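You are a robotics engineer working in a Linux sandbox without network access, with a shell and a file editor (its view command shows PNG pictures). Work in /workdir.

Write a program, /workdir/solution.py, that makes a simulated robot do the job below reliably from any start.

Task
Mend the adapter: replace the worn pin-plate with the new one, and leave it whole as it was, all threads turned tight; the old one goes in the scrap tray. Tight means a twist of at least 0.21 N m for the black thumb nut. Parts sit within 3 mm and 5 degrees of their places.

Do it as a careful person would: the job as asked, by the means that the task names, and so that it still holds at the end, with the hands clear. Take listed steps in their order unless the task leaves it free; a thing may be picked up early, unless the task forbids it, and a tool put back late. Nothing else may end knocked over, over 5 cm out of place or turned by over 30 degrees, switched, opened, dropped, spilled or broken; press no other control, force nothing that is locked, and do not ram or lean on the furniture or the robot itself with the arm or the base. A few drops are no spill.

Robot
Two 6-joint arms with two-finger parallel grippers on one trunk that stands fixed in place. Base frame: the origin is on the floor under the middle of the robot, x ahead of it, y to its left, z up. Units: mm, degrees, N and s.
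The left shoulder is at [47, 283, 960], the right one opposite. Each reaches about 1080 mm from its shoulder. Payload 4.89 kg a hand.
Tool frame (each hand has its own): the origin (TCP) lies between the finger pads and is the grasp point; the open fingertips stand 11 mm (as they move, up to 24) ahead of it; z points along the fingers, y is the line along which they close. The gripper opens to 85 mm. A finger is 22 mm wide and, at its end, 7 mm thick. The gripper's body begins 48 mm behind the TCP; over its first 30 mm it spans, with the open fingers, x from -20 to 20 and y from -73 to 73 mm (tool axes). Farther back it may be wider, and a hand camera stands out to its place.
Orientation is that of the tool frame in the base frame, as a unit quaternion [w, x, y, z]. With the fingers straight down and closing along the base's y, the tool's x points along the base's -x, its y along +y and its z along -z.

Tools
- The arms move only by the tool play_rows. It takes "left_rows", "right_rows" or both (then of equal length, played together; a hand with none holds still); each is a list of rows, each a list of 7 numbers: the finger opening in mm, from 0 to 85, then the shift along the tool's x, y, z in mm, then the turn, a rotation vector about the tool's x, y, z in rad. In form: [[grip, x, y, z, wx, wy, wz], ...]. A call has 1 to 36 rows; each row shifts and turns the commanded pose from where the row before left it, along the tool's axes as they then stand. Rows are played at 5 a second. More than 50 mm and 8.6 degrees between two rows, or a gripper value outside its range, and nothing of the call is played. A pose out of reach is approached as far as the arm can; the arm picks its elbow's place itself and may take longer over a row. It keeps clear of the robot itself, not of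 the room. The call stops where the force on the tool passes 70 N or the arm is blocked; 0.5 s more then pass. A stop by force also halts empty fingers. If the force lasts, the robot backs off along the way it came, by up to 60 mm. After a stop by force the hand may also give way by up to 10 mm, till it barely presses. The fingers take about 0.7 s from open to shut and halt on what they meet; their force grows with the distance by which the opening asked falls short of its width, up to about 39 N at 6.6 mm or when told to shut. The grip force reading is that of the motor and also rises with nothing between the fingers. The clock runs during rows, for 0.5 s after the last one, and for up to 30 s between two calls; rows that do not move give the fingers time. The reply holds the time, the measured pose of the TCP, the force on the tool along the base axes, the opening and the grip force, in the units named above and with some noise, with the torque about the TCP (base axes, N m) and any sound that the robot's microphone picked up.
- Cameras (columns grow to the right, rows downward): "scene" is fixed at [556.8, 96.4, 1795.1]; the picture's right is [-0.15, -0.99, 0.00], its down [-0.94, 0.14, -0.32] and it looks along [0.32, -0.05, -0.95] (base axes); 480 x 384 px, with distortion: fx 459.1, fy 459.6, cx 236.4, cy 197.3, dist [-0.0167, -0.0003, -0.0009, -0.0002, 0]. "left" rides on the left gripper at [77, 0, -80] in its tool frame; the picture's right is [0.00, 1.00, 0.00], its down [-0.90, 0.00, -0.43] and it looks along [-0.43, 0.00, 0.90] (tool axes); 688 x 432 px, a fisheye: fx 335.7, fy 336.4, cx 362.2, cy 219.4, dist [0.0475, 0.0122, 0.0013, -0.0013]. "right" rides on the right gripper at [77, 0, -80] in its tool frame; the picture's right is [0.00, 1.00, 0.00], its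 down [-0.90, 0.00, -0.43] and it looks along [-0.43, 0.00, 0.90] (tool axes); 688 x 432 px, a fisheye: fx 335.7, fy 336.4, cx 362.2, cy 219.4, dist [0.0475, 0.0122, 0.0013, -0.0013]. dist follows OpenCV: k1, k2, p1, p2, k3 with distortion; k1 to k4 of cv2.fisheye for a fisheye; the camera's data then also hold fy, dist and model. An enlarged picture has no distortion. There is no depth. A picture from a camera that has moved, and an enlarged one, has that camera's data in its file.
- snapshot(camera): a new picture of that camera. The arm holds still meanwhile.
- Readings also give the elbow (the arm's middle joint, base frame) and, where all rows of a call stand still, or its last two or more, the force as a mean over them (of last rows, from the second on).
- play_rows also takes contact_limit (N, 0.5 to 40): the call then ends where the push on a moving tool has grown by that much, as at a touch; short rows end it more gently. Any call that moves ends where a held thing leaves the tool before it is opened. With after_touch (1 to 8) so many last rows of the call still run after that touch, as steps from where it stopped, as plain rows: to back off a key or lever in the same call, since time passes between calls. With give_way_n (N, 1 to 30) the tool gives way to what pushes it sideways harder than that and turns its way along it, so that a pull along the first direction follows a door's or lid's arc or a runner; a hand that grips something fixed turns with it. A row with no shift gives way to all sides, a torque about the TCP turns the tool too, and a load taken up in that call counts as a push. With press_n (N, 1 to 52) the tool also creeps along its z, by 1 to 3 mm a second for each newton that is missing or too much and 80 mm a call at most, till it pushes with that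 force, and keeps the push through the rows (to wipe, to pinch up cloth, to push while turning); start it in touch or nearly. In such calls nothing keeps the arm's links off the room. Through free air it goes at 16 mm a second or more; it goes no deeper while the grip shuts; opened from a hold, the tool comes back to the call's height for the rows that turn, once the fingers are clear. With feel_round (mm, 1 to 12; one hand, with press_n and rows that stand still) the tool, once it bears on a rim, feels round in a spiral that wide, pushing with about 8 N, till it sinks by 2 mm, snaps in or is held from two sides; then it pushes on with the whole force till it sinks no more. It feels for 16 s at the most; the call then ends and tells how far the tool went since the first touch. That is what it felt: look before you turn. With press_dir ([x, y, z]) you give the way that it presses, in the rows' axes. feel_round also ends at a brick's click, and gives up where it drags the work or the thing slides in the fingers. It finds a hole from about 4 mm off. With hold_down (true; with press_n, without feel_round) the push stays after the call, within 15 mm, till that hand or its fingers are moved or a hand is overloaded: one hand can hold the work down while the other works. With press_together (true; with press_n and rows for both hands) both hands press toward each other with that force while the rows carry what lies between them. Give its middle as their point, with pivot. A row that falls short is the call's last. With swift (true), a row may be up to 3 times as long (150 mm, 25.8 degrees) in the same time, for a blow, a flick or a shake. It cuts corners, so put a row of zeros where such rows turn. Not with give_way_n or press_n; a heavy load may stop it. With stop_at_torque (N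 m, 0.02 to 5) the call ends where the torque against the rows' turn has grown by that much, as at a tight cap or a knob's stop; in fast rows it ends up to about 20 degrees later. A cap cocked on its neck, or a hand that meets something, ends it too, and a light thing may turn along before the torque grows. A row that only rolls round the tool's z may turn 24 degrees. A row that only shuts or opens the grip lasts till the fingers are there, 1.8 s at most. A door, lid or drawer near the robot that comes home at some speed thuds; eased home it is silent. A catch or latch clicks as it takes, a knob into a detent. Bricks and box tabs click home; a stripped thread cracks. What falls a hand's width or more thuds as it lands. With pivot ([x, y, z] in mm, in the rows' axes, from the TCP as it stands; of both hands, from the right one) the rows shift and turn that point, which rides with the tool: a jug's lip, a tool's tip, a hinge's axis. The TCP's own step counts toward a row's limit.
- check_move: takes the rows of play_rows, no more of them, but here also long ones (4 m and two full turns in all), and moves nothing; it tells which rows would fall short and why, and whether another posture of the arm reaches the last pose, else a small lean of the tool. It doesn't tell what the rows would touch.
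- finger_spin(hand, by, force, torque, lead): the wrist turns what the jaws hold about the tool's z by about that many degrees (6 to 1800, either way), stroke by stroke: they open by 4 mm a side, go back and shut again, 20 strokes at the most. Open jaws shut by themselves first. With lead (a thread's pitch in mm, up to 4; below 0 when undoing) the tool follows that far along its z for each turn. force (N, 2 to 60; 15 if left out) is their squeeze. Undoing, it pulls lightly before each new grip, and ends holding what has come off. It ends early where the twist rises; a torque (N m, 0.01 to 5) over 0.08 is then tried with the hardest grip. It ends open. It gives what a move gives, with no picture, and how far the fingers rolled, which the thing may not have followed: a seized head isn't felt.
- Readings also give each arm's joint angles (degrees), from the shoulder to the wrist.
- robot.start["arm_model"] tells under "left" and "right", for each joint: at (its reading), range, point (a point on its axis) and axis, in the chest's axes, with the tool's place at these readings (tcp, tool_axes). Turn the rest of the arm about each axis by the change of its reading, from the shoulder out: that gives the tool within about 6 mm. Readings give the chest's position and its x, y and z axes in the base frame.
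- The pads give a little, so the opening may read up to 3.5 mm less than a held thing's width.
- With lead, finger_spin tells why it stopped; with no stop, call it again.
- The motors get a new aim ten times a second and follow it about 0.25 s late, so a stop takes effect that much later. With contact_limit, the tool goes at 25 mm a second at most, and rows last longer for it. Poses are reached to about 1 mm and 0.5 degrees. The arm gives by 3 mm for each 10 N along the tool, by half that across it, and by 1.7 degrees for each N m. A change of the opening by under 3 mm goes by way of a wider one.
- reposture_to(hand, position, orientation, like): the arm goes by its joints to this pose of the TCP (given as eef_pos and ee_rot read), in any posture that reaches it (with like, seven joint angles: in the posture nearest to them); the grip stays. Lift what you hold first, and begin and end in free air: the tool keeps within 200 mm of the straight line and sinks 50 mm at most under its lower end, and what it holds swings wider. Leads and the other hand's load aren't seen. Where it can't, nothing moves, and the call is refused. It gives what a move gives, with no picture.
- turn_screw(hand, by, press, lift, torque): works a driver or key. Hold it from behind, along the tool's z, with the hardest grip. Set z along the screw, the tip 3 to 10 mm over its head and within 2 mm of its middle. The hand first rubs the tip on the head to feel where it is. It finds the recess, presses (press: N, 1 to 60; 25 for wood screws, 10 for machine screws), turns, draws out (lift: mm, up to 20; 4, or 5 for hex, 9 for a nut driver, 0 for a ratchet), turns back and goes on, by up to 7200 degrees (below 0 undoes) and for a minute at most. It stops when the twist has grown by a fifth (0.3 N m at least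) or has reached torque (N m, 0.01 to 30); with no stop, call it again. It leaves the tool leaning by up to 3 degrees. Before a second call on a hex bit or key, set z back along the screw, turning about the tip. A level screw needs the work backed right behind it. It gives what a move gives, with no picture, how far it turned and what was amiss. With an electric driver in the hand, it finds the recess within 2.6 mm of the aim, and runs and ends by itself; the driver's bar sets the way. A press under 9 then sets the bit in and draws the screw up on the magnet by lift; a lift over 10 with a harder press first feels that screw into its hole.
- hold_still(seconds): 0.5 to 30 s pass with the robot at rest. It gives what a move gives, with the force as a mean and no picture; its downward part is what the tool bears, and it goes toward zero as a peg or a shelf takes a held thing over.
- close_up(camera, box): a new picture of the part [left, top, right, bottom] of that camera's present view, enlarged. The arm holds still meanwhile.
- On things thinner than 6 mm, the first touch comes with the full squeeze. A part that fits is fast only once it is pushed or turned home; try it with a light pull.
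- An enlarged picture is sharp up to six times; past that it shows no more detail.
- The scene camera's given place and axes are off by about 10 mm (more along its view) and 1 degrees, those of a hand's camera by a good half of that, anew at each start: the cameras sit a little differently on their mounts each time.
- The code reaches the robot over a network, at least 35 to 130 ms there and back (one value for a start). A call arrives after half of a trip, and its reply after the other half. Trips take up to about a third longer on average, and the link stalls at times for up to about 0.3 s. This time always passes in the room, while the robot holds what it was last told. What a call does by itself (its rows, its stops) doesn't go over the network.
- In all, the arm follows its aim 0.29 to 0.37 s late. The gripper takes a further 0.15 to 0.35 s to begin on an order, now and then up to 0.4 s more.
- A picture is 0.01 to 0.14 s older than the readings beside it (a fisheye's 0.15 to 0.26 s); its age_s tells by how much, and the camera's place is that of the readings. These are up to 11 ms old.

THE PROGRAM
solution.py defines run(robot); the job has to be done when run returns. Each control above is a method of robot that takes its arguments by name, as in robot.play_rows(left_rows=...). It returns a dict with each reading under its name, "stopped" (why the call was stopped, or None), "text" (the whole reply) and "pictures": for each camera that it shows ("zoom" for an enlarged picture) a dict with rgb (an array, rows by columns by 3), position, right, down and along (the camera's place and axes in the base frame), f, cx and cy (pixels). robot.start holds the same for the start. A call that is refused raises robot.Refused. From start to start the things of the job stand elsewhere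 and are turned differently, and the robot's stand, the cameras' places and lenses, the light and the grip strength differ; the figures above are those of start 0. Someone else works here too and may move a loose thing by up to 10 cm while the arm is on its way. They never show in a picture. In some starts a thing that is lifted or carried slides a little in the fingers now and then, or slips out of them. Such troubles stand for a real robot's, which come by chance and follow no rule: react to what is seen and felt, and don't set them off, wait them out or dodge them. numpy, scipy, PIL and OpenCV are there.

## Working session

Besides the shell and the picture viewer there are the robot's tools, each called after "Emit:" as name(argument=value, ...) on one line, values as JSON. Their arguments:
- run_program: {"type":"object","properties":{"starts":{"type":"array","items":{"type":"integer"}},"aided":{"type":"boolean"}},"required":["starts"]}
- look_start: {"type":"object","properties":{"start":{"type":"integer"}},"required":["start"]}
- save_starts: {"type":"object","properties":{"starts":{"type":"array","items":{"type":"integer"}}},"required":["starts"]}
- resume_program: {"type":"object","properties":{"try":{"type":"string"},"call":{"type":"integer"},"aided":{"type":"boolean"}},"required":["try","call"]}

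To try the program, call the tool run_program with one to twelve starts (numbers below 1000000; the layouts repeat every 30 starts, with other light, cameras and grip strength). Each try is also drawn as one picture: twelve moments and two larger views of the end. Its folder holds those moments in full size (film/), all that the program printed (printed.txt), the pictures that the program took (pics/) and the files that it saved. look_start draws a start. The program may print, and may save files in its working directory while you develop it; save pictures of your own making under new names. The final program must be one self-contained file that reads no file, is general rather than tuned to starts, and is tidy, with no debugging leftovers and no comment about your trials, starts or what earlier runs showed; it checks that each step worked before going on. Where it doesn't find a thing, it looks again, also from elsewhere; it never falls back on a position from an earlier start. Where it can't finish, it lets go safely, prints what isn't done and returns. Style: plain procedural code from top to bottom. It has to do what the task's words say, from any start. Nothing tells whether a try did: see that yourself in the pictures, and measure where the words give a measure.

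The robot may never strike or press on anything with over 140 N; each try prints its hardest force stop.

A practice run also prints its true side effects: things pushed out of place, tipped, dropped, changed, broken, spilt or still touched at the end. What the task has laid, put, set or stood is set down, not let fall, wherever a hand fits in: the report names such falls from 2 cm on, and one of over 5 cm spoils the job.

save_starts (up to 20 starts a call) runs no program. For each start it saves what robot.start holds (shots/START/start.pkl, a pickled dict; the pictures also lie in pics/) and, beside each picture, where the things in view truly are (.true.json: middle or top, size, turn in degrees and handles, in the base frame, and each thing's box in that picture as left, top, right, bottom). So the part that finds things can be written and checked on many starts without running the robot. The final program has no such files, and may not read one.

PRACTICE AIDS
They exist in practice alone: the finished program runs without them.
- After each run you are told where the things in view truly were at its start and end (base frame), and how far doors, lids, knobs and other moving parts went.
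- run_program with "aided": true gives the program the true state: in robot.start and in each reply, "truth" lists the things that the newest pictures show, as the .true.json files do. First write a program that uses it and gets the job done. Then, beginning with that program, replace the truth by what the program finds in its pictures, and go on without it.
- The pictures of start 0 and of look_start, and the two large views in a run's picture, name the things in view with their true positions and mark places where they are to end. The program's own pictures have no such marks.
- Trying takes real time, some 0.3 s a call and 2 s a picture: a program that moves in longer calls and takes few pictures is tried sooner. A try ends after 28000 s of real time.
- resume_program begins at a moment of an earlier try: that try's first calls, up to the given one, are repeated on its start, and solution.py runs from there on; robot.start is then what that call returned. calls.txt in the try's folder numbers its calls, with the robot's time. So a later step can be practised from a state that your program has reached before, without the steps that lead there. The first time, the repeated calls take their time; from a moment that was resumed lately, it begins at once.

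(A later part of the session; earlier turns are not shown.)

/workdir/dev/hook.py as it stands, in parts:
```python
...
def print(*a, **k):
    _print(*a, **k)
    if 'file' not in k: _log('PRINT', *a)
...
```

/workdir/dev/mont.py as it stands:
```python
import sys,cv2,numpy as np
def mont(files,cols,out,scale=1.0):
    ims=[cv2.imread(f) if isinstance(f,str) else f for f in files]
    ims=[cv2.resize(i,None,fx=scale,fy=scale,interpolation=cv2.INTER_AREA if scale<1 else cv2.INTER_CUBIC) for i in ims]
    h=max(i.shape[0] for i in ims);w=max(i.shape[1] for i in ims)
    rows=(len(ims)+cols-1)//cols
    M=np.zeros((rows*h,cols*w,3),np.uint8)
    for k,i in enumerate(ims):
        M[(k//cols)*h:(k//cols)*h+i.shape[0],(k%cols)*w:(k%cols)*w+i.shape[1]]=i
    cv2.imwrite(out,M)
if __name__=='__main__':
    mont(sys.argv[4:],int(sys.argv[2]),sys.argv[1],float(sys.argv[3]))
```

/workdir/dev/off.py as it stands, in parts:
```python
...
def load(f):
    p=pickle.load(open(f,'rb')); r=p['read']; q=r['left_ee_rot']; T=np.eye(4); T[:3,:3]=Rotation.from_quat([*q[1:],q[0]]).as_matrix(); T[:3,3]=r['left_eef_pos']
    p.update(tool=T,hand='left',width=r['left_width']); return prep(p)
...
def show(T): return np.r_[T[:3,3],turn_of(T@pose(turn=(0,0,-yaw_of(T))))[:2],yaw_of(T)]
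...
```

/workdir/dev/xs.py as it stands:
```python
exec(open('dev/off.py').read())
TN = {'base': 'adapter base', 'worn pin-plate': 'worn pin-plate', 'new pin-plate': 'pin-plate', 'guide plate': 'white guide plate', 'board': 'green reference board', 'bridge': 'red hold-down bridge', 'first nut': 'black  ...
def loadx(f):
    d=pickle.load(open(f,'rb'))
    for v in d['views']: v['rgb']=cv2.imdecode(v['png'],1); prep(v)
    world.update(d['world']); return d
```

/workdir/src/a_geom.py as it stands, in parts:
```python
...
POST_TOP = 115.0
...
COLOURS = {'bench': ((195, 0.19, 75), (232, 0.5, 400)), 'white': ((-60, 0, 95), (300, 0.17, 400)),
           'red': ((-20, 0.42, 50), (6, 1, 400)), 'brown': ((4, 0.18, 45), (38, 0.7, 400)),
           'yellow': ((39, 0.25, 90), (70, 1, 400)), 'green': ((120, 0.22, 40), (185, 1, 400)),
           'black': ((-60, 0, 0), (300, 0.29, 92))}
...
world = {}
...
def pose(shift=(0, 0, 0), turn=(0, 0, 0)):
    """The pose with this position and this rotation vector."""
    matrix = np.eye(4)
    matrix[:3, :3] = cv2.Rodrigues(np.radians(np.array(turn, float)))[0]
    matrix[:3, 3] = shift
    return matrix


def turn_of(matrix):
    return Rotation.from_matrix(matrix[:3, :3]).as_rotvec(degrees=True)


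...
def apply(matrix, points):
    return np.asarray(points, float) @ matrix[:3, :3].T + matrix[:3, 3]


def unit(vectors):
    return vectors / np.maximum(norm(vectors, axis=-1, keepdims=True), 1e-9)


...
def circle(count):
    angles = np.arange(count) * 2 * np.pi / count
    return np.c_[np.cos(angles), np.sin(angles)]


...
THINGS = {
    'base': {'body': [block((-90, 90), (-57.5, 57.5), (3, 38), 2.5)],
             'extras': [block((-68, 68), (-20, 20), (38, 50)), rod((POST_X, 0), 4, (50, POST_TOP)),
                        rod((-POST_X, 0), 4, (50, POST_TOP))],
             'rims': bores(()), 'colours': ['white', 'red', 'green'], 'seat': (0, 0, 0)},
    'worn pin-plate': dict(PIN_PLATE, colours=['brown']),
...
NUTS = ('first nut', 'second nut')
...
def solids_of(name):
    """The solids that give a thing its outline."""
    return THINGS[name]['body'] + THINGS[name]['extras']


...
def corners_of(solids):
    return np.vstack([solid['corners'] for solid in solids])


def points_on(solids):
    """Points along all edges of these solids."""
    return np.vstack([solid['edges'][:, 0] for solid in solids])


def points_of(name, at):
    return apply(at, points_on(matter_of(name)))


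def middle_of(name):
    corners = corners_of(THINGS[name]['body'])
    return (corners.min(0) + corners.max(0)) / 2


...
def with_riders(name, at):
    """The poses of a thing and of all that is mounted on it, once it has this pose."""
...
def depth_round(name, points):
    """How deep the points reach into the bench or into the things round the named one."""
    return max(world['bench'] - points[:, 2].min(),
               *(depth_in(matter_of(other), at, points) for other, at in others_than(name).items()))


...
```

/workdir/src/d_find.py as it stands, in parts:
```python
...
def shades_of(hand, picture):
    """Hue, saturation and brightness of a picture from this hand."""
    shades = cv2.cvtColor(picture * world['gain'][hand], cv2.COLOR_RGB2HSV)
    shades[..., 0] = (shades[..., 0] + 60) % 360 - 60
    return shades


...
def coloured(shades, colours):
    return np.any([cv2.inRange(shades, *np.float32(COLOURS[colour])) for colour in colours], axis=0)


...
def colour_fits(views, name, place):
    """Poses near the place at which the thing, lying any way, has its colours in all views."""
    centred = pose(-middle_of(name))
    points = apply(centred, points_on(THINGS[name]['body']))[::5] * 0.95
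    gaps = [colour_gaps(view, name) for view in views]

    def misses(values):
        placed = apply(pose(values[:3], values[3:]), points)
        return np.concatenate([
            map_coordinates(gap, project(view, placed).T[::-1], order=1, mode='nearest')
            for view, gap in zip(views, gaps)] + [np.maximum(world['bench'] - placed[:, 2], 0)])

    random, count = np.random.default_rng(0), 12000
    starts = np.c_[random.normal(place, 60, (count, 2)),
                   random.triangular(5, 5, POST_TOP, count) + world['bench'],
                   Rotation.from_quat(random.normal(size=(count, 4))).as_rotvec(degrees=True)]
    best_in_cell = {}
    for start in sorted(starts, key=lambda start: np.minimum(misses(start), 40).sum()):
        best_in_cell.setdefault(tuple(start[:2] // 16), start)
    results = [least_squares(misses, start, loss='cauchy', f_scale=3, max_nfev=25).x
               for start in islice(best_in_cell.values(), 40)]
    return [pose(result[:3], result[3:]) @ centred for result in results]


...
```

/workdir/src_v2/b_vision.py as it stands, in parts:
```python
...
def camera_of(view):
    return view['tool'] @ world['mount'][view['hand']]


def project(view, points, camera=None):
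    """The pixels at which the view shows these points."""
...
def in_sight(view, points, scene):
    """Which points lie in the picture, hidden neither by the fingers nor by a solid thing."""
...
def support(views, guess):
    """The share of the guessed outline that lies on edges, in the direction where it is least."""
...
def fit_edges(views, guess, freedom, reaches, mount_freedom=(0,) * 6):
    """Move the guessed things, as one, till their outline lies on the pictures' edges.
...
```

```bash
cd /workdir && cat >> dev/xs.py <<'E'
HZ={'worn pin-plate':11,'new pin-plate':11,'guide plate':9,'board':6.8,'bridge':16,'first nut':8,'second nut':8}
CASES='''012_start20/015 012_start20/016 015_start12/007 015_start12/010 015_start12/018 015_start12/031 015_start12/038 015_start12/081 015_start12/040 015_start12/078
015_start13/010 015_start13/014 015_start13/041 015_start13/042 015_start13/063 015_start15/007 015_start15/026 015_start19/013 015_start19/015 015_start19/029 015_start19/043 015_start19/045
015_start21/016 015_start21/018 015_start21/327 015_start22/016 015_start22/018 015_start23/019 015_start23/033 015_start23/053 015_start6/010 015_start6/016 015_start6/025 015_start6/027
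015_start7/019 015_start7/043 015_start7/055 015_start7/091 015_start8/007 015_start8/010 015_start8/020 015_start8/032 015_start8/034'''.split()
def path(c): return 'runs/'+c.replace('/','/x')+'.pkl'
def truth_of(d,name):
    tr=[t for t in d['truth'] if t['name']==TN[name] and 'centre' in t and not any(o in NUTS and norm(a[:2,3]-t['centre'][:2])<8 for o,a in world['at'].items() if name in NUTS)]
    return tr[0] if tr else None
E
cat > dev/label.py <<'E'
exec(open('dev/xs.py').read())
import os
L=pickle.load(open('dev/labels.pkl','rb')) if os.path.exists('dev/labels.pkl') else {}
for c in CASES:
    if c in L: continue
    d=loadx(path(c)); L[c]={}
    names=['guide plate','board'] if d['name'] in('guide plate','board') else [d['name']]
    for n in names: world['at'].pop(n,None)
    for name in names:
        t=truth_of(d,name)
        if t is None: print(c,name,'no truth'); continue
        G=[pose(t['centre'],t['tilt']*np.r_[w,0])@pose(turn=(0,0,t['yaw']+180))@pose((0,0,-HZ[name])) for w in (circle(24) if t['tilt']%180 else [np.array([np.cos(np.radians(t['yaw'])),np.sin(np.radians(t['yaw']))])])]
        g=max(G,key=lambda a:support(d['views'],{name:a}))
        g=fit_edges(d['views'],{name:g},(1,1,1)+((2,2,1) if t['tilt']%180 else (0,0,1)),(3,2,2))[name]
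        L[c][name]=g; print(c,name,show(g),'%.2f'%support(d['views'],{name:g}),'gap %.1f'%depth_round(name,points_of(name,g)),len(d['views'])); world['at'][name]=g
pickle.dump(L,open('dev/labels.pkl','wb'))
E
python dev/label.py
```

```text
012_start20/015 guide plate [885.17 105.13 803.14   0.     0.    90.44] 0.92 gap -0.3 4
012_start20/015 board [886.09 104.85 812.86   0.     0.    90.12] 0.96 gap 0.3 4
012_start20/016 guide plate [885.12 105.05 803.1    0.     0.    90.32] 0.96 gap -0.3 4
012_start20/016 board [886.2  104.76 812.88   0.     0.    90.  ] 0.96 gap 0.2 4
015_start12/007 first nut [747.09 218.84 740.09   0.     0.    83.  ] 0.98 gap 0.2 4
015_start12/010 first nut [746.98 218.82 740.03   0.     0.    83.  ] 0.98 gap 0.2 4
015_start12/018 first nut [665.96 168.98 740.05   0.     0.   -48.  ] 0.98 gap 0.2 4
015_start12/031 bridge [834.82 104.65 812.38   0.     0.    90.04] 0.96 gap -0.1 4
015_start12/038 guide plate [762.46 415.76 751.61  -9.47  -0.25  91.17] 0.95 gap 0.2 4
015_start12/038 board [762.82 417.87 761.44  -9.09   1.37  91.07] 0.95 gap 0.8 4
015_start12/081 guide plate [762.51 415.53 751.53  -9.15  -0.93  91.27] 0.99 gap 0.2 4
015_start12/081 board [775.78 254.75 740.05   0.     0.    89.86] 0.98 gap 0.2 4
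015_start12/040 guide plate [762.38 415.58 751.73  -9.16   0.53  91.28] 0.91 gap 0.0 4
015_start12/040 board [762.84 417.79 761.46  -9.03   1.25  91.03] 0.96 gap 0.4 4
015_start12/078 guide plate [762.16 415.85 751.72  -9.32  -0.11  91.22] 0.97 gap -0.0 4
015_start12/078 board [775.67 254.88 740.37   0.     0.    89.76] 0.98 gap -0.1 4
015_start13/010 second nut [738.88 339.54 740.03   0.     0.    57.  ] 0.98 gap 0.5 4
015_start13/014 second nut [738.91 339.67 740.11   0.     0.    57.  ] 0.98 gap 0.4 4
015_start13/041 bridge [767.67 266.53 740.14   0.     0.    76.76] 0.95 gap 0.4 4
015_start13/042 bridge [767.76 266.23 740.24   0.     0.    76.79] 0.95 gap 0.3 4
015_start13/063 worn pin-plate [ 801.58 -109.03  775.43    0.      0.     94.52] 0.98 gap 0.1 4
015_start15/007 first nut [ 770.36  215.49  761.48   46.05 -157.39  106.59] 0.90 gap -0.1 4
015_start15/026 bridge [834.64 104.95 812.17   0.     0.    90.34] 0.93 gap -72.3 4
015_start19/013 bridge [765.66 172.32 740.14   0.     0.    89.11] 0.92 gap 0.3 4
015_start19/015 bridge [765.53 172.35 740.48   0.     0.    89.24] 0.92 gap -0.0 4
015_start19/029 new pin-plate [844.6  172.45 784.34  -3.09 -15.76 133.9 ] 0.91 gap 1.3 4
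015_start19/043 bridge [ 838.16  152.73  810.73    9.89 -179.73   93.15] 0.93 gap -0.3 4
015_start19/045 bridge [ 838.25  152.79  810.62    9.77 -179.73   93.11] 0.94 gap -0.2 4
015_start21/016 guide plate [905.69 255.12 760.77 -16.79  -0.21  88.27] 0.98 gap 0.4 4
015_start21/016 board [905.94 258.62 770.07 -16.63   0.62  87.05] 0.96 gap 0.5 4
015_start21/018 guide plate [906.02 255.   760.42 -16.91  -1.24  88.25] 0.97 gap 1.3 4
015_start21/018 board [906.06 258.44 769.86 -16.72   0.45  87.04] 0.96 gap 0.7 4
015_start21/327 guide plate [905.03 239.97 763.17 -18.89  -0.03  88.26] 0.99 gap 0.4 4
015_start21/327 board [905.1  243.81 772.42 -18.84   0.43  86.96] 0.97 gap 0.2 4
015_start22/016 guide plate [793.61  62.85 740.58   0.     0.    85.31] 0.91 gap -0.5 4
015_start22/016 board [793.62  63.38 750.53   0.     0.    85.06] 0.95 gap 0.1 4
015_start22/018 guide plate [793.97  62.44 740.23   0.     0.    85.35] 0.94 gap -0.2 4
015_start22/018 board [793.93  63.15 750.57   0.     0.    84.94] 0.95 gap -0.3 4
015_start23/019 worn pin-plate [835.44  48.72 778.58   0.     0.    88.84] 0.99 gap -0.1 4
015_start23/033 bridge [883.58 104.59 850.91  -5.1  -10.51  87.79] 0.94 gap -4.0 4
015_start23/053 worn pin-plate [ 877.93 -188.63  744.28    0.      0.     90.41] 0.93 gap 0.2 4
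015_start6/010 second nut [746.25  50.   755.58 179.31  15.69   5.  ] 0.95 gap -0.1 4
015_start6/016 second nut [ 694.78  284.66  754.79  -89.79   -0.14 -179.91] 0.86 gap -0.7 4
015_start6/025 guide plate [709.4   -4.07 739.77   0.     0.    90.21] 0.84 gap -0.3 4
015_start6/025 board [709.27  -4.24 749.37   0.     0.    90.02] 0.94 gap 0.4 4
015_start6/027 guide plate [709.41  -4.07 739.74   0.     0.    90.17] 0.89 gap -0.3 4
015_start6/027 board [709.19  -4.22 749.59   0.     0.    89.95] 0.95 gap 0.2 4
015_start7/019 worn pin-plate [683.2  -73.05 740.46   0.     0.    90.17] 0.96 gap 0.1 4
015_start7/043 first nut [ 717.62  203.71  756.12 -149.23  100.65  -34.  ] 0.94 gap 0.4 4
015_start7/055 first nut [714.95 310.71 756.19  21.94 178.66 -97.  ] 0.93 gap 0.4 4
015_start7/091 first nut no truth
015_start8/007 first nut [712.11 247.62 740.16   0.     0.    22.  ] 0.98 gap 0.3 4
015_start8/010 first nut [712.15 247.57 740.22   0.     0.    22.  ] 0.98 gap 0.2 4
015_start8/020 first nut [ 704.86  153.93  740.04    0.      0.   -103.  ] 0.98 gap 0.4 4
015_start8/032 guide plate [721.03  51.54 740.51   0.     0.    90.46] 0.91 gap -0.1 4
015_start8/032 board [720.26  51.79 750.64   0.     0.    90.11] 0.96 gap -0.1 4
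015_start8/034 guide plate [721.09  51.39 740.6    0.     0.    90.42] 0.90 gap -0.2 4
015_start8/034 board [720.36  51.65 750.49   0.     0.    90.19] 0.97 gap 0.1 4
```

```bash
cd /workdir && grep -A24 "^ 182 " runs/015_start15/log.txt | sed 's/  */ /g; s/,//g' | cut -c1-160; python dev/mont.py dev/m1.png 3 0.6 runs/015_start15/f01[6-9].jpg runs/015_start15/f02[01].jpg
```

```text
 182 404.1 move lower l 14 [835.0 104.5 893.1] [89.7 0.1 -0.1] q -77.3 F [0.3 0.0 0.7] Mz -0.01 w 0.0 stopped in row 12 (left hand): the held thing left the too
 183 406.1 set_grip follow l 3 [834.9 104.4 893.1] [89.7 0.1 -0.1] q -77.3 F [-0.4 0.4 -0.7] Mz 0.0 w 34.8
 183 406.1 PRINT Trying again: the bridge has slipped out of the fingers.
 184 410.4 travel hover l 18 [834.6 104.6 930.4] [179.9 0.3 -0. ] q 12.9 F [-0.3 0.6 -0.4] Mz 0.02 w 34.8
 185 410.4 FIT 018 adopt base 0.57 1 [835.08 105.26 739.84 0. 0. 89.95] d [ 0.28 -0.03 0. 0. 0. 0.02] ([833.0 105.0 798.0] -90.0 0)
 186 412.9 travel find l 7 [834.5 104.6 930.4] [179.9 0.3 -0. ] q 12.9 F [-0.8 0.8 0.2] Mz 0.0 w 34.8
 187 412.9 FIT 019 adopt base 0.60 4 [834.39 104.97 739.84 0. 0. 89.99] d [ 2.47 0.61 0. 0. 0. -0.01] ([833.0 105.0 798.0] -90.0 0)
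 188 419.1 travel find l 14 [749.0 281.3 1028.5] [179.9 -0.2 0. ] q 0.2 F [0.4 0.1 -0.2] Mz 0.03 w 34.8
 189 419.1 FIT 020 adopt base 0.77 4 [833.51 104.09 739.84 0. 0. 89.95] d [ 1.59 1.49 0. 0. 0. -0.05] ([833.0 105.0 798.0] -90.0 0)
 190 425.6 travel hover l 14 [835.4 104.2 930.6] [179.9 -0.2 0. ] q 12.8 F [0.4 0.2 0.2] Mz -0.01 w 34.8
 191 425.6 FIT 021 adopt base 0.57 1 [834.81 105.16 739.84 0. 0. 89.95] d [ 1.07 -1.3 0. 0. 0. 0. ] ([833.0 105.0 798.0] -90.0 0)
 192 428.0 travel find l 7 [835.4 104.2 930.6] [179.9 -0.2 0. ] q 12.8 F [-0.3 -0.1 -0.8] Mz 0.02 w 34.8
 193 428.0 FIT 022 adopt base 0.60 4 [834.4 104.77 739.84 0. 0. 89.77] d [-0.23 -1.9 0. 0. 0. -0.23] ([833.0 105.0 798.0] -90.0 0)
 194 434.0 travel find l 14 [748.8 278.5 1030.4] [180.3 0.2 0.1] q 1.1 F [-0.5 -0.6 0.0] Mz 0.0 w 34.8
 195 434.0 FIT 023 adopt base 0.78 4 [1092.61 -267.6 739.84 0. 0. 142.43] d [-370.1 -255.11 0. 0. 0. 52.43] ([833.0 105.0 798.0] -90.0 0)
 196 439.5 travel hover l 28 [873.2 80.1 990.7] [179.9 0.3 -0.3] q 14.0 F [0.0 1.5 0.0] Mz -0.02 w 34.8
 197 439.5 FIT 024 adopt base 0.65 1 [1098.68 -260.52 739.84 0. 0. 143.35] d [-0.49 -9.31 0. 0. 0. 0.93] ([833.0 105.0 798.0] -90.0 0)
 198 441.1 travel hover l 20 [873.6 77.7 990.0] [179.9 0.2 -0.5] q 14.1 F [0.2 -0.1 -0.8] Mz 0.01 w 34.8
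 199 441.1 FIT 025 adopt base 0.64 1 [1099.06 -260.67 739.84 0. 0. 142.98] d [-0.4 -0.1 0. 0. 0. -0.38] ([833.0 105.0 798.0] -90.0 0)
 201 445.2 travel examine l 10 [803.7 104.6 910.0] [180. -0.2 -0.1] q 13.4 F [0.3 -0.5 0.6] Mz 0.0 w 85.4
 204 449.1 travel examine l 11 [794.6 224.2 908.5] [180. -0.2 -0.1] q 4.7 F [-0.6 -0.1 0.7] Mz 0.02 w 85.4
 207 453.3 travel examine l 12 [694.5 103.9 910.8] [180. 0. 0.3] q 15.5 F [0.5 0.7 -0.3] Mz -0.01 w 85.4
 210 457.5 travel examine l 12 [795.2 -13.9 911.1] [180. 0. -0.1] q 21.6 F [-0.7 -0.6 -0.4] Mz 0.03 w 85.4
 211 457.5 EXAMINE 026 bridge [834.83 104.45] True [1083.72 -269.03 846.05] yaw 125 tilt 28 q 0.88 ([835.0 105.0 828.0] -90.0 0) 43s
 211 457.5 PRINT Trying again: the fingers cannot get at the bridge.
```

View /workdir/dev/m1.png

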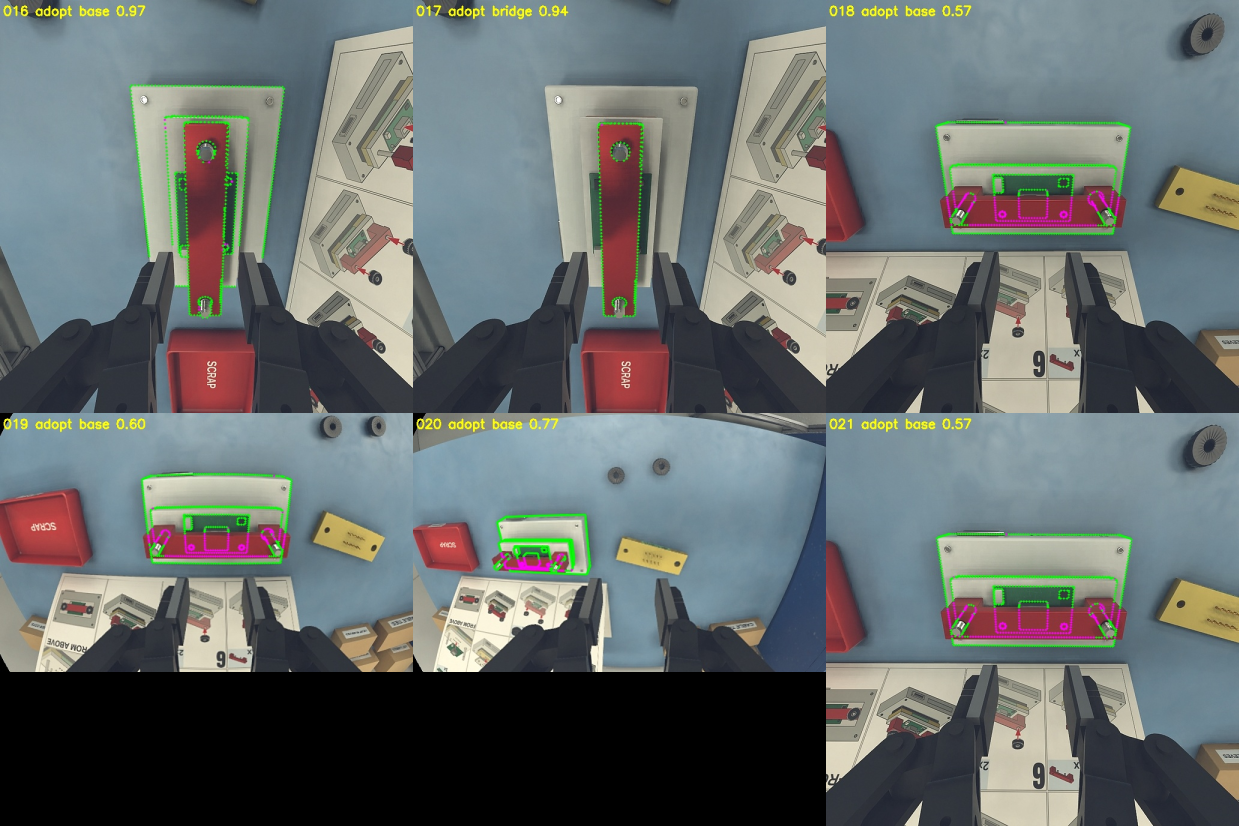

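```bash
cd /workdir && cat >> dev/xs.py <<'E'
import os
LAB=pickle.load(open('dev/labels.pkl','rb')) if os.path.exists('dev/labels.pkl') else {}
def case(c):
    d=loadx(path(c))
    if c=='015_start15/026': world['at'].update(with_riders('base',pose((834.9,105.1,739.84),(0,0,90))))
    if d['name'] in('guide plate','board'):
        for n in ('guide plate','board'):
            if n in world['at']: world['lost'][n]=world['at'].pop(n)
            world['lost'][n]=pose((*d['place'],800),(0,0,90))
    if c=='015_start7/091': LAB[c]={'first nut':pose((706.3,256.5,756),(180,0,0))}
    return d
E
python - <<'E'
exec(open('dev/xs.py').read())
def silhouette(view, solids, at):
    mask = np.zeros(view['rgb'].shape[:2], np.uint8)
    for solid in solids:
        outline = project(view, apply(at, points_on([solid]))).round().astype(np.int32)
        cv2.fillConvexPoly(mask, cv2.convexHull(outline), 1)
    return mask
last=None
for c in CASES:
    d=case(c)
    for name,at in LAB[c].items():
        key=(c[:11],name,round(at[0,3]/10))
        if key in (last or set()): continue
        last=(last or set())|{key}
        out=[]
        for v in d['views'][:2]:
            m=cv2.erode(silhouette(v,THINGS[name]['body'],at),np.ones((5,5)))>0
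            s=shades_of(v['hand'],v['smooth'])
            if m.sum(): out.append('%.2f H%s S%s V%s'%(coloured(s,THINGS[name]['colours'])[m].mean(),*[np.percentile(s[m][:,i]*(1,100,1)[i],[10,50,90]).round().astype(int) for i in range(3)]))
        print(c[9:],name[:9],*out)
E
```

```text
20/015 guide pla 0.96 H[149 176 216] S[ 1  3 43] V[ 87 162 211] 0.95 H[143 168 218] S[ 1  3 47] V[ 96 172 216]
20/015 board 0.66 H[157 164 205] S[ 3 37 46] V[ 80  97 152] 0.66 H[155 158 197] S[ 2 40 49] V[ 83 103 148]
12/007 first nut 0.82 H[219 222 224] S[19 21 35] V[47 51 54] 0.75 H[218 221 223] S[18 21 37] V[52 62 67]
12/018 first nut 0.81 H[219 222 225] S[20 22 35] V[48 53 55] 0.79 H[217 220 223] S[16 19 37] V[51 64 71]
12/031 bridge 0.74 H[-14  -6 221] S[22 55 63] V[ 52  92 112] 0.74 H[-13  -6 217] S[17 56 61] V[ 62  94 110]
12/038 guide pla 0.95 H[156 206 217] S[ 6 12 48] V[ 83 156 201] 0.94 H[154 210 216] S[10 13 47] V[ 91 173 201]
12/038 board 0.72 H[155 158 205] S[ 7 44 50] V[ 73  92 126] 0.74 H[154 156 201] S[ 9 42 49] V[ 70 101 133]
12/081 board 0.76 H[154 159 198] S[ 9 45 52] V[ 72  99 124] 0.78 H[155 160 197] S[11 46 52] V[ 69 103 123]
13/010 second nu 0.85 H[222 227 230] S[17 19 32] V[58 63 65] 0.82 H[221 226 229] S[14 17 33] V[61 75 81]
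13/041 bridge 0.88 H[-17  -5  -4] S[37 63 64] V[ 78 136 145] 0.83 H[-27  -5  -4] S[38 63 64] V[ 80 148 154]
13/063 worn pin- 0.78 H[ 24  29 224] S[14 31 34] V[ 81 129 149] 0.76 H[ 19  26 227] S[15 29 32] V[ 67 105 123]
15/007 first nut 0.23 H[219 221 224] S[28 31 35] V[55 61 65] 0.62 H[220 222 224] S[25 28 33] V[58 65 69]
15/026 bridge 0.91 H[-14  -8  -7] S[44 59 61] V[ 91 114 121] 0.79 H[-18  -8 210] S[26 57 61] V[ 77 100 113]
19/013 bridge 0.80 H[-35  -9  -8] S[31 60 61] V[ 69 126 132] 0.74 H[-39  -9  -8] S[32 59 61] V[ 67 118 123]
19/029 new pin-p 0.97 H[48 48 49] S[36 38 40] V[132 153 167] 0.97 H[48 48 49] S[37 40 44] V[149 178 186]
19/043 bridge 0.75 H[-24 -10  -7] S[31 57 61] V[ 75 112 128] 0.70 H[-29 -12  -8] S[28 55 60] V[ 76 103 121]
21/016 guide pla 0.96 H[158 219 257] S[ 1  3 45] V[ 89 176 204] 0.95 H[156 220 254] S[ 1  3 45] V[ 94 188 210]
21/016 board 0.66 H[157 160 216] S[ 3 41 46] V[ 83  94 152] 0.69 H[155 158 215] S[ 2 40 46] V[ 82 101 148]
22/016 guide pla 0.94 H[157 207 256] S[ 1  3 45] V[ 73 140 181] 0.96 H[154 215 248] S[ 1  4 48] V[ 86 151 200]
22/016 board 0.67 H[158 162 206] S[ 1 40 48] V[ 65  77 122] 0.72 H[154 156 205] S[ 2 42 50] V[ 72  93 133]
23/019 worn pin- 0.76 H[  4  21 232] S[14 40 44] V[ 59 110 127] 0.68 H[  3  23 225] S[11 41 46] V[ 72 138 155]
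23/033 bridge 0.72 H[-12  -7 232] S[17 57 61] V[ 66 125 136] 0.61 H[-18  -5 222] S[17 53 62] V[ 70 127 147]
23/053 worn pin- 0.78 H[  4  24 226] S[12 36 39] V[ 65 111 122] 0.73 H[ -6  20 234] S[15 30 35] V[ 66 104 116]
6/010 second nu 0.92 H[219 223 225] S[21 23 28] V[65 69 73] 0.84 H[219 223 225] S[21 24 32] V[60 66 72]
6/016 second nu 0.84 H[219 222 225] S[17 22 31] V[64 68 78] 0.50 H[217 219 223] S[16 28 40] V[59 67 83]
6/025 guide pla 0.96 H[159 190 206] S[ 2  5 45] V[ 86 163 205] 0.96 H[157 197 207] S[ 3  6 48] V[ 95 176 217]
6/025 board 0.68 H[158 162 193] S[ 4 38 47] V[ 79  94 138] 0.70 H[156 159 190] S[ 4 39 49] V[ 83 101 143]
7/019 worn pin- 0.80 H[  9  22 232] S[14 40 42] V[ 65 117 131] 0.80 H[ 1 24 25] S[13 43 46] V[ 62 119 127]
7/043 first nut 0.82 H[219 223 225] S[22 25 34] V[64 68 72] 0.63 H[220 223 225] S[23 27 38] V[62 69 75]
7/055 first nut 0.71 H[219 222 225] S[24 27 35] V[67 71 75] 0.64 H[219 222 225] S[23 26 38] V[57 64 70]
8/007 first nut 0.85 H[218 222 226] S[17 19 33] V[55 61 63] 0.78 H[219 222 225] S[16 18 35] V[51 62 66]
8/020 first nut 0.89 H[219 222 226] S[16 18 30] V[55 62 64] 0.77 H[219 222 225] S[16 18 34] V[62 75 79]
8/032 guide pla 0.95 H[156 202 215] S[ 4  6 49] V[ 78 155 192] 0.95 H[154 210 216] S[ 5  7 50] V[ 93 166 206]
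8/032 board 0.71 H[155 159 201] S[ 5 43 50] V[ 67  85 119] 0.72 H[154 156 200] S[ 6 44 51] V[ 76 100 134]
```

```bash
cd /workdir && cat > dev/rec.py <<'E'
COLOURS['sooty']=((-60,0,0),(300,0.36,68)); NUT_COL=['black','sooty']
for n in NUTS: THINGS[n]['colours']=NUT_COL

def silhouette(view, name, at, grown):
    """The pixels that a thing covers, and so many more all round."""
    mask = np.zeros(view['rgb'].shape[:2], np.uint8)
    for solid in solids_of(name):
        outline = project(view, apply(at, points_on([solid]))).round().astype(np.int32)
        cv2.fillConvexPoly(mask, cv2.convexHull(outline), 1)
    return cv2.dilate(mask, None, iterations=grown) > 0


def signs_of(view, name):
    """For each pixel: 1 for the thing's colour, less if something else may give it that, else -1."""
    shades = shades_of(view['hand'], view['smooth'])
    own = coloured(shades, THINGS[name]['colours'])
    patches = cv2.connectedComponents(np.uint8(own), connectivity=4)[1]
    doubtful = np.isin(patches, np.r_[patches[[0, -1]].flat, patches[:, [0, -1]].flat])
    for other, at in sorted(world['at'].items(), key=lambda pair: pair[1][2, 3]):
        covered = silhouette(view, other, at, 2)
        doubtful[covered] = coloured(shades, THINGS[other]['colours'][:1])[covered]
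    return np.float32(np.where(own, 1 - 0.75 * doubtful, -1))


def evidence(views, points):
    """The mean of the signs at which the views show these points; hidden ones tell nothing."""
    return np.mean([map_coordinates(view['signs'], project(view, points).T[::-1], order=1)
                    * in_sight(view, points, world['at']) for view in views], axis=0)


def inner_points(name):
    """Points just within a thing's edges, about its middle."""
    point, _, one, two = np.vstack([solid['edges'] for solid in THINGS[name]['body']]).swapaxes(0, 1)
    return (point - min(2, middle_of(name)[2]) * (one + two) - middle_of(name))[::4]


def likely_poses(views, name, place):
    """Poses near the place at which the thing, lying any way, has its colours in all views."""
    def scores(middles, turns):
        placed = turns.as_matrix() @ inner_points(name).T + (middles - cells[0])[..., None]
        return map_coordinates(field, placed.swapaxes(0, 1) / 4, order=1, cval=-1).mean(1)

    grid = np.mgrid[-160:160:4, -160:160:4, 0:150:4]
    cells = grid.reshape(3, -1).T + (*place, world['bench'])
    field = evidence(views, cells).reshape(grid.shape[1:])
    random, count, chances = np.random.default_rng(0), 1500, np.exp(8 * field.ravel())
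    middles = random.choice(cells, count, p=chances / chances.sum())
    turns = Rotation.from_quat(random.normal(size=(count, 4)))
    best = scores(middles, turns)
    for step in np.geomspace(12, 0.7, 80):
        shifted = random.normal(middles, step)
        turned = Rotation.from_rotvec(random.normal(0, step / 30, (count, 3))) * turns
        new = scores(shifted, turned)
        better = new > best
        middles[better], turns[better], best[better] = shifted[better], turned[better], new[better]
    poses = []
    while best.max() > 0 and len(poses) < 10:
        top = best.argmax()
        poses.append(pose(middles[top], turns[top].as_rotvec(degrees=True)) @ pose(-middle_of(name)))
        best[norm(middles - middles[top], axis=1) < 20] -= 0.1
        best[(norm(middles - middles[top], axis=1) < 20)&((turns*turns[top].inv()).magnitude()<0.3)] = 0
    return poses
E
cat > dev/t9.py <<'E'
exec(open('dev/xs.py').read()); exec(open('dev/rec.py').read())
from scipy.spatial import cKDTree
def dist(name,a,b): 
    P=points_on(THINGS[name]['body']); return cKDTree(apply(a,P)).query(apply(b,P))[0].max()
for c in CASES:
    d=case(c); V=d['views']
    for name,at in LAB[c].items():
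        if norm(at[:2,3]-d['place'])<130:
            t=time.time()
            for v in V: v['signs']=signs_of(v,name)
            G=likely_poses(V,name,d['place']); ev=lambda a:evidence(V,apply(a,inner_points(name)+middle_of(name))).mean()
            print(c[9:],name[:9],'true %.2f'%ev(at),' '.join('%.0f/%.2f'%(dist(name,g,at),ev(g)) for g in G),'%.0fs'%(time.time()-t))
        world['at'][name]=at
E
python dev/t9.py
```

```text
20/015 guide pla true 0.75 7/0.72 60/0.66 70/0.61 8/0.76 59/0.56 40/0.58 72/0.56 56/0.53 71/0.53 68/0.56 5s
20/015 board true 0.00 22/0.44 22/0.43 33/0.35 27/0.32 31/0.30 44/0.32 42/0.26 34/0.40 59/0.19 60/0.19 5s
20/016 guide pla true 0.75 4/0.77 65/0.62 68/0.59 15/0.71 35/0.55 71/0.56 74/0.56 74/0.55 69/0.60 67/0.50 5s
20/016 board true -0.02 21/0.45 28/0.37 22/0.44 44/0.35 40/0.25 43/0.30 47/0.26 21/0.43 28/0.34 45/0.21 5s
12/007 first nut true 0.89 8/0.97 8/0.96 9/0.97 8/0.95 8/0.97 8/0.95 142/0.34 8/0.96 102/0.26 159/0.30 5s
12/010 first nut true 0.89 8/0.96 8/0.95 8/0.97 8/0.96 8/0.97 7/0.93 141/0.39 158/0.29 10/0.94 141/0.39 5s
12/018 first nut true 0.89 9/0.96 7/0.95 8/0.96 8/0.95 9/0.98 9/0.94 9/0.96 153/0.29 183/0.25 183/0.28 5s
12/031 bridge true 0.51 6/0.48 94/0.38 97/0.37 67/0.36 18/0.46 85/0.31 93/0.32 90/0.30 23/0.30 113/0.35 6s
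12/038 guide pla true 0.87 12/0.81 71/0.76 14/0.82 72/0.76 35/0.64 16/0.73 72/0.64 31/0.56 39/0.56 41/0.49 6s
12/038 board true 0.30 33/0.60 27/0.54 34/0.59 29/0.55 23/0.49 22/0.44 35/0.57 31/0.49 23/0.48 34/0.59 6s
12/081 guide pla true 0.99 9/0.95 7/0.95 15/0.91 64/0.73 49/0.63 42/0.61 64/0.58 32/0.61 49/0.58 90/0.59 6s
12/040 guide pla true 0.91 13/0.84 14/0.85 66/0.68 12/0.84 66/0.73 40/0.60 28/0.55 42/0.57 75/0.60 38/0.52 6s
12/040 board true 0.36 38/0.55 28/0.53 36/0.56 30/0.54 25/0.44 21/0.42 30/0.51 22/0.42 38/0.50 35/0.28 6s
12/078 board true 0.66 34/0.60 33/0.60 37/0.57 33/0.44 35/0.58 50/0.30 33/0.58 38/0.58 20/0.22 50/0.25 6s
13/010 second nu true 0.97 8/0.97 11/0.99 9/0.98 8/0.96 8/0.98 11/0.99 9/0.99 8/0.98 11/0.98 50/0.11 5s
13/014 second nu true 0.92 9/0.97 9/0.97 10/0.97 10/0.98 10/0.97 9/0.97 10/0.98 9/0.98 164/0.19 198/0.17 5s
13/041 bridge true 0.46 21/0.65 8/0.56 22/0.36 50/0.27 42/0.26 41/0.26 77/0.24 90/0.24 77/0.23 21/0.36 6s
13/042 bridge true 0.43 20/0.50 21/0.43 21/0.49 36/0.38 66/0.32 20/0.43 16/0.51 40/0.26 35/0.28 96/0.23 6s
13/063 worn pin- true 0.68 14/0.78 17/0.77 36/0.61 36/0.57 21/0.72 34/0.59 55/0.49 36/0.52 32/0.53 83/0.43 6s
15/007 first nut true 0.75 15/0.92 15/0.89 15/0.87 16/0.93 14/0.86 16/0.91 138/0.32 120/0.25 80/0.35 15/0.91 5s
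15/026 bridge true 0.68 14/0.61 25/0.47 15/0.54 75/0.41 76/0.37 66/0.37 84/0.34 108/0.34 79/0.34 48/0.45 6s
19/013 bridge true 0.22 15/0.36 21/0.32 26/0.31 13/0.39 67/0.21 89/0.21 46/0.28 23/0.15 36/0.20 84/0.13 6s
19/015 bridge true 0.22 25/0.39 47/0.31 24/0.40 24/0.29 65/0.22 79/0.18 22/0.18 61/0.19 61/0.18 44/0.27 6s
19/029 new pin-p true 0.87 5/0.93 11/0.83 39/0.55 39/0.57 41/0.56 39/0.52 40/0.51 23/0.80 52/0.49 51/0.45 6s
19/043 bridge true 0.20 13/0.27 40/0.17 55/0.13 41/0.13 51/0.13 13/0.22 54/0.08 54/0.13 81/0.09 48/0.11 6s
19/045 bridge true 0.04 36/0.16 27/0.14 63/0.13 53/0.12 53/0.11 50/0.12 36/0.12 55/0.09 59/0.08 39/0.08 7s
21/016 guide pla true 0.63 10/0.59 52/0.57 37/0.54 41/0.51 46/0.51 59/0.48 59/0.49 65/0.46 15/0.56 51/0.46 6s
21/016 board true 0.19 17/0.49 30/0.36 20/0.50 37/0.43 30/0.39 40/0.28 18/0.49 38/0.35 41/0.20 53/0.22 6s
21/018 guide pla true 0.64 9/0.64 53/0.60 37/0.55 25/0.53 46/0.48 64/0.54 18/0.62 37/0.60 47/0.47 48/0.44 6s
21/018 board true 0.12 19/0.47 31/0.41 19/0.48 22/0.32 40/0.45 30/0.38 20/0.49 35/0.32 37/0.39 54/0.21 6s
21/327 guide pla true 0.64 6/0.60 48/0.49 30/0.50 8/0.66 54/0.47 54/0.46 37/0.44 74/0.45 49/0.41 50/0.41 5s
21/327 board true 0.25 19/0.47 20/0.47 34/0.35 31/0.36 20/0.43 40/0.30 54/0.23 30/0.31 39/0.30 57/0.18 5s
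22/016 guide pla true 0.38 55/0.27 54/0.25 65/0.24 86/0.20 70/0.20 50/0.21 106/0.20 102/0.20 107/0.19 76/0.18 6s
22/016 board true -0.26 27/0.57 33/0.50 22/0.49 27/0.58 33/0.51 21/0.44 28/0.59 33/0.48 22/0.48 19/0.26 6s
22/018 guide pla true 0.33 52/0.26 12/0.30 70/0.21 64/0.22 53/0.22 82/0.20 54/0.21 51/0.21 88/0.18 87/0.19 6s
22/018 board true -0.20 19/0.53 30/0.49 34/0.49 19/0.58 30/0.51 35/0.55 19/0.53 30/0.51 36/0.46 47/0.27 6s
23/019 worn pin- true 0.60 9/0.61 61/0.48 8/0.67 50/0.41 37/0.38 31/0.41 65/0.43 79/0.42 64/0.33 70/0.34 7s
23/033 bridge true 0.24 103/0.26 51/0.22 66/0.21 106/0.23 101/0.21 100/0.20 113/0.23 69/0.19 11/0.17 125/0.17 7s
23/053 worn pin- true 0.55 9/0.76 6/0.67 27/0.54 15/0.78 28/0.53 42/0.43 17/0.76 27/0.42 39/0.35 34/0.29 7s
6/010 second nu true 1.00 5/1.00 12/0.95 11/0.95 12/0.95 6/0.99 6/1.00 3/1.00 121/0.24 113/0.19 12/0.94 6s
6/016 second nu true 0.63 5/0.61 6/0.62 5/0.65 5/0.59 82/0.15 4/0.63 83/0.15 6s
6/025 guide pla true 0.97 6/0.92 8/0.92 40/0.64 73/0.58 4/0.98 72/0.50 42/0.58 70/0.48 75/0.64 72/0.44 6s
6/025 board true -0.42 30/0.53 36/0.58 30/0.52 36/0.55 15/0.35 29/0.51 15/0.35 39/0.56 30/0.51 16/0.29 6s
6/027 guide pla true 0.96 13/0.81 12/0.84 45/0.59 81/0.52 74/0.68 75/0.52 46/0.52 65/0.51 29/0.41 76/0.59 6s
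6/027 board true -0.39 29/0.55 40/0.52 30/0.54 36/0.54 29/0.54 22/0.33 35/0.48 29/0.56 20/0.25 20/0.30 6s
7/019 worn pin- true 0.72 10/0.66 7/0.71 41/0.45 29/0.40 30/0.33 42/0.31 64/0.32 20/0.64 39/0.27 59/0.27 6s
7/043 first nut true 0.77 12/0.87 12/0.90 12/0.90 11/0.90 12/0.87 12/0.88 156/0.24 10/0.86 156/0.26 118/0.15 6s
7/055 first nut true 0.68 12/0.87 10/0.85 11/0.84 10/0.85 10/0.84 11/0.86 11/0.85 10/0.85 190/0.04 6s
7/091 first nut true 0.73 11/0.87 11/0.86 11/0.87 11/0.87 11/0.88 10/0.85 194/0.20 10/0.88 186/0.13 197/0.19 6s
8/007 first nut true 0.98 11/0.97 10/0.96 10/0.98 9/0.97 10/0.97 11/0.98 8/0.98 9/0.99 182/0.18 183/0.17 6s
8/010 first nut true 0.98 8/0.97 8/0.98 10/0.99 7/0.97 8/0.98 10/0.98 9/0.98 9/0.99 180/0.19 145/0.14 6s
8/020 first nut true 0.98 10/0.97 9/0.98 11/0.98 9/0.97 8/0.99 10/0.98 8/0.99 148/0.33 154/0.30 154/0.29 6s
8/032 guide pla true 0.94 10/0.81 43/0.63 71/0.67 59/0.50 72/0.50 13/0.68 40/0.60 53/0.46 25/0.42 32/0.36 7s
8/032 board true -0.04 32/0.56 30/0.59 32/0.58 31/0.51 14/0.42 31/0.48 33/0.57 20/0.35 16/0.27 47/0.26 7s
8/034 guide pla true 0.98 17/0.73 13/0.83 83/0.57 48/0.55 70/0.53 21/0.70 72/0.64 28/0.48 31/0.41 73/0.69 6s
8/034 board true -0.02 32/0.56 29/0.57 34/0.55 28/0.56 29/0.54 34/0.51 15/0.28 29/0.59 23/0.19 20/0.25 6s
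```

```bash
cd /workdir && cat > dev/rec.py <<'E'
COLOURS['sooty']=((-60,0,0),(300,0.36,68)); NUT_COL=['black','sooty']
for n in NUTS: THINGS[n]['colours']=NUT_COL

@lru_cache
def skin_of(name):
    """Points strewn evenly over a thing's surface, about its middle, and their normals."""
    random, corners, skin = np.random.default_rng(0), corners_of(THINGS[name]['body']), []
    points = random.uniform(corners.min(0), corners.max(0), (30000, 3))
    for solid in THINGS[name]['body']:
        depths = solid['offsets'] - points @ solid['normals'].T
        near = np.abs(depths.min(1) - 0.4) < 0.4
        skin += zip(points[near] - middle_of(name), solid['normals'][depths[near].argmin(1)])
    return random.permutation(skin).swapaxes(0, 1)


def silhouette(view, solids, at):
    """The pixels that solids at this pose cover, and a few more all round."""
    mask = np.zeros(view['rgb'].shape[:2], np.uint8)
    for solid in solids:
        outline = project(view, apply(at, points_on([solid]))).round().astype(np.int32)
        cv2.fillConvexPoly(mask, cv2.convexHull(outline), 1)
    return cv2.dilate(mask, None, iterations=2) > 0


def signs_of(view, name):
    """How much each pixel speaks for the thing, from -1 to 1.

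    Its colour tells little where a known thing has that too, or in a patch that runs out of
    the picture. Another colour tells little where the thing may be hidden.
    """
    shades = shades_of(view['hand'], view['smooth'])
    own = coloured(shades, THINGS[name]['colours'])
    patches = cv2.connectedComponents(np.uint8(own), connectivity=4)[1]
    shared = np.isin(patches, np.append(patches[[0, -1]], patches[:, [0, -1]]))
    screened = silhouette(view, view['fingers'], view['tool'])
    for other, at in sorted(world['at'].items(), key=lambda pair: pair[1][2, 3]):
        covered = silhouette(view, solids_of(other), at)
        shared[covered] = coloured(shades, THINGS[other]['colours'][:1+(other in NUTS)])[covered]
        screened |= covered
    signs = np.float32(np.where(own, 1 - 0.8 * shared, 0.7 * screened - 1))
    return cv2.GaussianBlur(cv2.dilate(signs, None), (0, 0), 1.5)


def gains(views, name, middles, turns, count):
    """For poses of a thing, the signs that it would cover in the views, going by so many points."""
    points, normals = skin_of(name)[:, None, :count] @ turns.swapaxes(1, 2)
    points = (points + middles[:, None]).reshape(-1, 3)
    total = 0
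    for view in views:
        signs = map_coordinates(view['signs'], project(view, points).T[::-1], order=0)
        facing = normals @ unit(camera_of(view)[:3, 3] - middles)[..., None]
        total += np.mean(signs.reshape(facing.shape) * np.maximum(facing, 0), axis=(1, 2))
    return 4 * total / len(views)


def likely_pose(views, name, place, lie, tumbled):
    """The pose near a place at which a thing, rolled by this angle, best matches the colours."""
    random, count = np.random.default_rng(lie), 120
    middles = random.uniform((-150, -150, 0), (150, 150, POST_TOP + 20), (60000, 3)) + (*place, world['bench'])
    signs = sum(map_coordinates(view['signs'], project(view, middles).T[::-1], order=0) for view in views)
    middles = middles[np.argsort(-random.normal(signs, 0.7))[:count]]
    axes = np.array([tumbled, tumbled, 1])
    turns = Rotation.from_euler('xyz', random.uniform(-1, 1, (count, 3)) * axes * (45, 60, 180) + (lie, 0, 0), True).as_matrix()
    best = np.full(count, -9.0)
    for step in np.geomspace(12, 0.7, 60):
        shifted = random.normal(middles, step)
        turned = Rotation.from_rotvec(random.normal(0, step / 30, (count, 3)) * axes).as_matrix() @ turns
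        new = gains(views, name, shifted, turned, 250)
        better = new > best
        middles[better], turns[better], best[better] = shifted[better], turned[better], new[better]
        kept = np.argsort(-best)[np.r_[:count - 4, :4]]
        middles, turns, best = middles[kept], turns[kept], best[kept]
    return pose(middles[0], turn_of(turns[0])) @ pose(-middle_of(name))
E
cat > dev/t9.py <<'E'
exec(open('dev/xs.py').read()); exec(open('dev/rec.py').read())
from scipy.spatial import cKDTree
def dist(name,a,b): 
    P=points_on(THINGS[name]['body']); return cKDTree(apply(a,P)).query(apply(b,P))[0].max()
OUT={}
for c in CASES[int(sys.argv[1])::2]:
    d=case(c); V=d['views']
    for name,at in LAB[c].items():
        if norm(at[:2,3]-d['place'])<130:
            t=time.time()
            for v in V: v['signs']=signs_of(v,name)
            G=[likely_pose(V,name,d['place'],lie,tu) for tu in (0,1) for lie in (0,90,180,270)]; ev=lambda a:gains(V,name,apply(a,[middle_of(name)]),a[None,:3,:3],2000)[0]
            OUT[c,name]=G
            print(c[9:],name[:5],'%.2f |'%ev(at),' '.join('%.0f/%.0f'%(dist(name,g,at),100*ev(g)) for g in G),'%.0fs'%(time.time()-t))
        world['at'][name]=at
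pickle.dump(OUT,open(f'dev/rough{sys.argv[1]}.pkl','wb'))
E
export OMP_NUM_THREADS=1; python dev/t9.py 0 > /tmp/a0 & python dev/t9.py 1 > /tmp/a1; wait; sort -k2,2 /tmp/a0 /tmp/a1
```

```text
12/038 board 1.06 | 10/104 31/72 11/111 35/66 18/118 22/119 17/118 8/117 5s
12/040 board 1.07 | 10/104 32/72 11/112 36/67 7/113 16/120 15/120 9/120 5s
12/078 board 0.88 | 2/88 37/55 1/99 39/50 5/91 4/101 10/98 13/88 5s
20/015 board 0.82 | 3/83 36/64 3/89 38/59 35/83 12/89 30/90 10/91 5s
20/016 board 0.81 | 2/83 36/64 2/90 37/59 34/83 9/90 6/91 8/83 5s
21/016 board 0.90 | 12/83 35/57 17/91 40/50 18/99 14/99 19/99 16/99 5s
21/018 board 0.90 | 13/83 34/57 17/91 39/51 9/95 19/99 17/100 22/100 5s
21/327 board 0.88 | 17/79 37/52 17/90 33/47 7/90 25/98 21/98 19/98 5s
22/016 board 0.95 | 2/95 35/73 2/101 37/69 25/101 10/103 10/103 21/103 6s
22/018 board 0.94 | 2/94 36/73 2/100 36/69 33/102 8/103 12/103 16/102 5s
6/025 board 0.97 | 3/97 36/64 3/104 38/60 30/99 23/106 28/106 21/104 6s
6/027 board 0.97 | 3/96 36/65 2/104 39/61 23/105 21/104 19/105 13/106 5s
8/032 board 1.05 | 2/105 36/75 3/112 37/71 17/104 21/114 23/114 25/114 5s
8/034 board 1.04 | 2/104 33/73 1/110 38/70 22/111 22/111 16/113 20/111 5s
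12/031 bridg 0.80 | 3/80 18/77 21/63 23/80 6/80 13/77 25/83 26/77 6s
13/041 bridg 0.79 | 7/88 15/59 16/89 23/57 32/97 15/91 29/97 29/97 6s
13/042 bridg 0.81 | 7/88 15/69 19/90 26/66 24/96 14/98 21/102 25/106 6s
15/026 bridg 0.97 | 6/98 23/93 22/78 29/93 6/99 34/103 37/102 38/102 6s
19/013 bridg 0.60 | 7/72 18/54 22/72 24/53 15/83 17/84 21/87 28/91 5s
19/015 bridg 0.55 | 8/67 15/47 20/68 22/48 34/74 37/74 34/82 29/76 6s
19/043 bridg 0.79 | 43/62 14/62 7/81 14/61 38/71 18/71 9/80 12/71 6s
19/045 bridg 0.66 | 52/50 15/62 11/69 14/60 31/59 16/64 26/64 14/70 5s
23/033 bridg 0.39 | 33/41 37/36 31/30 38/37 31/44 36/42 54/42 55/42 5s
12/007 first 1.02 | 2/108 17/90 10/95 160/85 3/107 11/108 163/88 14/107 5s
12/010 first 1.05 | 2/110 17/88 10/98 16/89 10/110 7/107 11/110 9/109 6s
12/018 first 1.04 | 2/109 16/90 10/97 17/90 7/108 10/109 13/108 8/109 6s
15/007 first 0.84 | 16/100 18/87 9/94 18/89 15/101 21/100 137/88 18/102 5s
7/043 first 0.88 | 8/103 18/79 3/89 157/75 10/102 16/102 166/79 9/103 5s
7/055 first 0.80 | 9/95 18/78 2/84 18/78 15/95 15/93 18/85 12/95 5s
7/091 first 0.87 | 8/98 17/81 1/86 18/81 16/99 14/96 15/96 15/99 5s
8/007 first 1.17 | 2/117 303/115 9/107 284/115 13/119 288/117 280/116 271/113 5s
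8/010 first 1.17 | 2/118 277/114 10/107 288/116 5/118 12/118 4/117 11/118 5s
8/020 first 1.20 | 2/121 17/97 9/111 16/98 10/121 4/121 11/119 3/121 5s
12/038 guide 1.33 | 29/130 63/95 24/144 63/94 19/134 36/132 23/133 19/134 6s
12/040 guide 1.32 | 27/130 61/94 25/144 59/94 32/131 26/131 17/134 20/134 6s
12/081 guide 1.36 | 25/133 63/94 25/147 54/94 24/135 29/134 65/127 34/135 5s
20/015 guide 1.19 | 7/124 46/101 13/138 47/101 71/129 55/129 53/127 62/128 6s
20/016 guide 1.19 | 15/124 47/100 12/137 44/100 66/127 67/127 63/128 33/129 6s
21/016 guide 0.94 | 50/96 76/74 50/104 77/73 53/95 53/95 55/96 57/95 6s
21/018 guide 0.95 | 50/97 70/75 50/104 86/76 55/97 53/97 43/104 31/99 6s
21/327 guide 0.89 | 55/88 70/65 53/96 75/65 66/88 65/90 63/87 67/89 6s
22/016 guide 0.49 | 4/50 46/36 2/55 46/35 37/47 6/50 14/53 46/47 6s
22/018 guide 0.48 | 3/49 46/36 7/53 46/34 54/45 32/44 60/45 49/46 6s
6/025 guide 1.35 | 4/136 44/97 4/149 46/95 19/136 29/132 46/132 24/136 6s
6/027 guide 1.34 | 3/135 44/95 3/148 44/94 15/136 26/131 8/136 17/135 6s
8/032 guide 1.34 | 1/134 48/99 3/147 46/98 11/134 12/133 45/129 38/130 5s
8/034 guide 1.34 | 3/134 49/99 4/145 43/99 25/131 40/130 45/128 36/131 6s
19/029 new p 1.34 | 31/123 41/87 24/134 44/81 6/131 5/144 4/145 7/131 6s
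13/010 secon 1.15 | 2/115 18/97 9/106 17/98 13/117 13/116 5/116 13/117 5s
13/014 secon 1.14 | 2/114 17/95 9/107 293/103 12/116 4/115 10/106 12/117 6s
6/010 secon 1.09 | 11/119 17/91 2/110 114/89 16/119 12/120 14/119 17/119 5s
6/016 secon 0.40 | 252/72 347/124 344/95 342/124 352/126 240/82 266/76 313/113 5s
13/063 worn  0.95 | 7/97 50/64 6/106 55/61 37/95 26/108 28/105 6/106 6s
23/019 worn  0.89 | 6/87 31/71 3/95 33/72 38/80 42/83 43/83 38/84 6s
23/053 worn  1.02 | 6/104 43/77 6/115 52/68 26/99 16/104 31/117 26/101 6s
7/019 worn  0.93 | 4/90 38/50 2/102 40/52 30/79 33/98 8/102 7/102 5s
```

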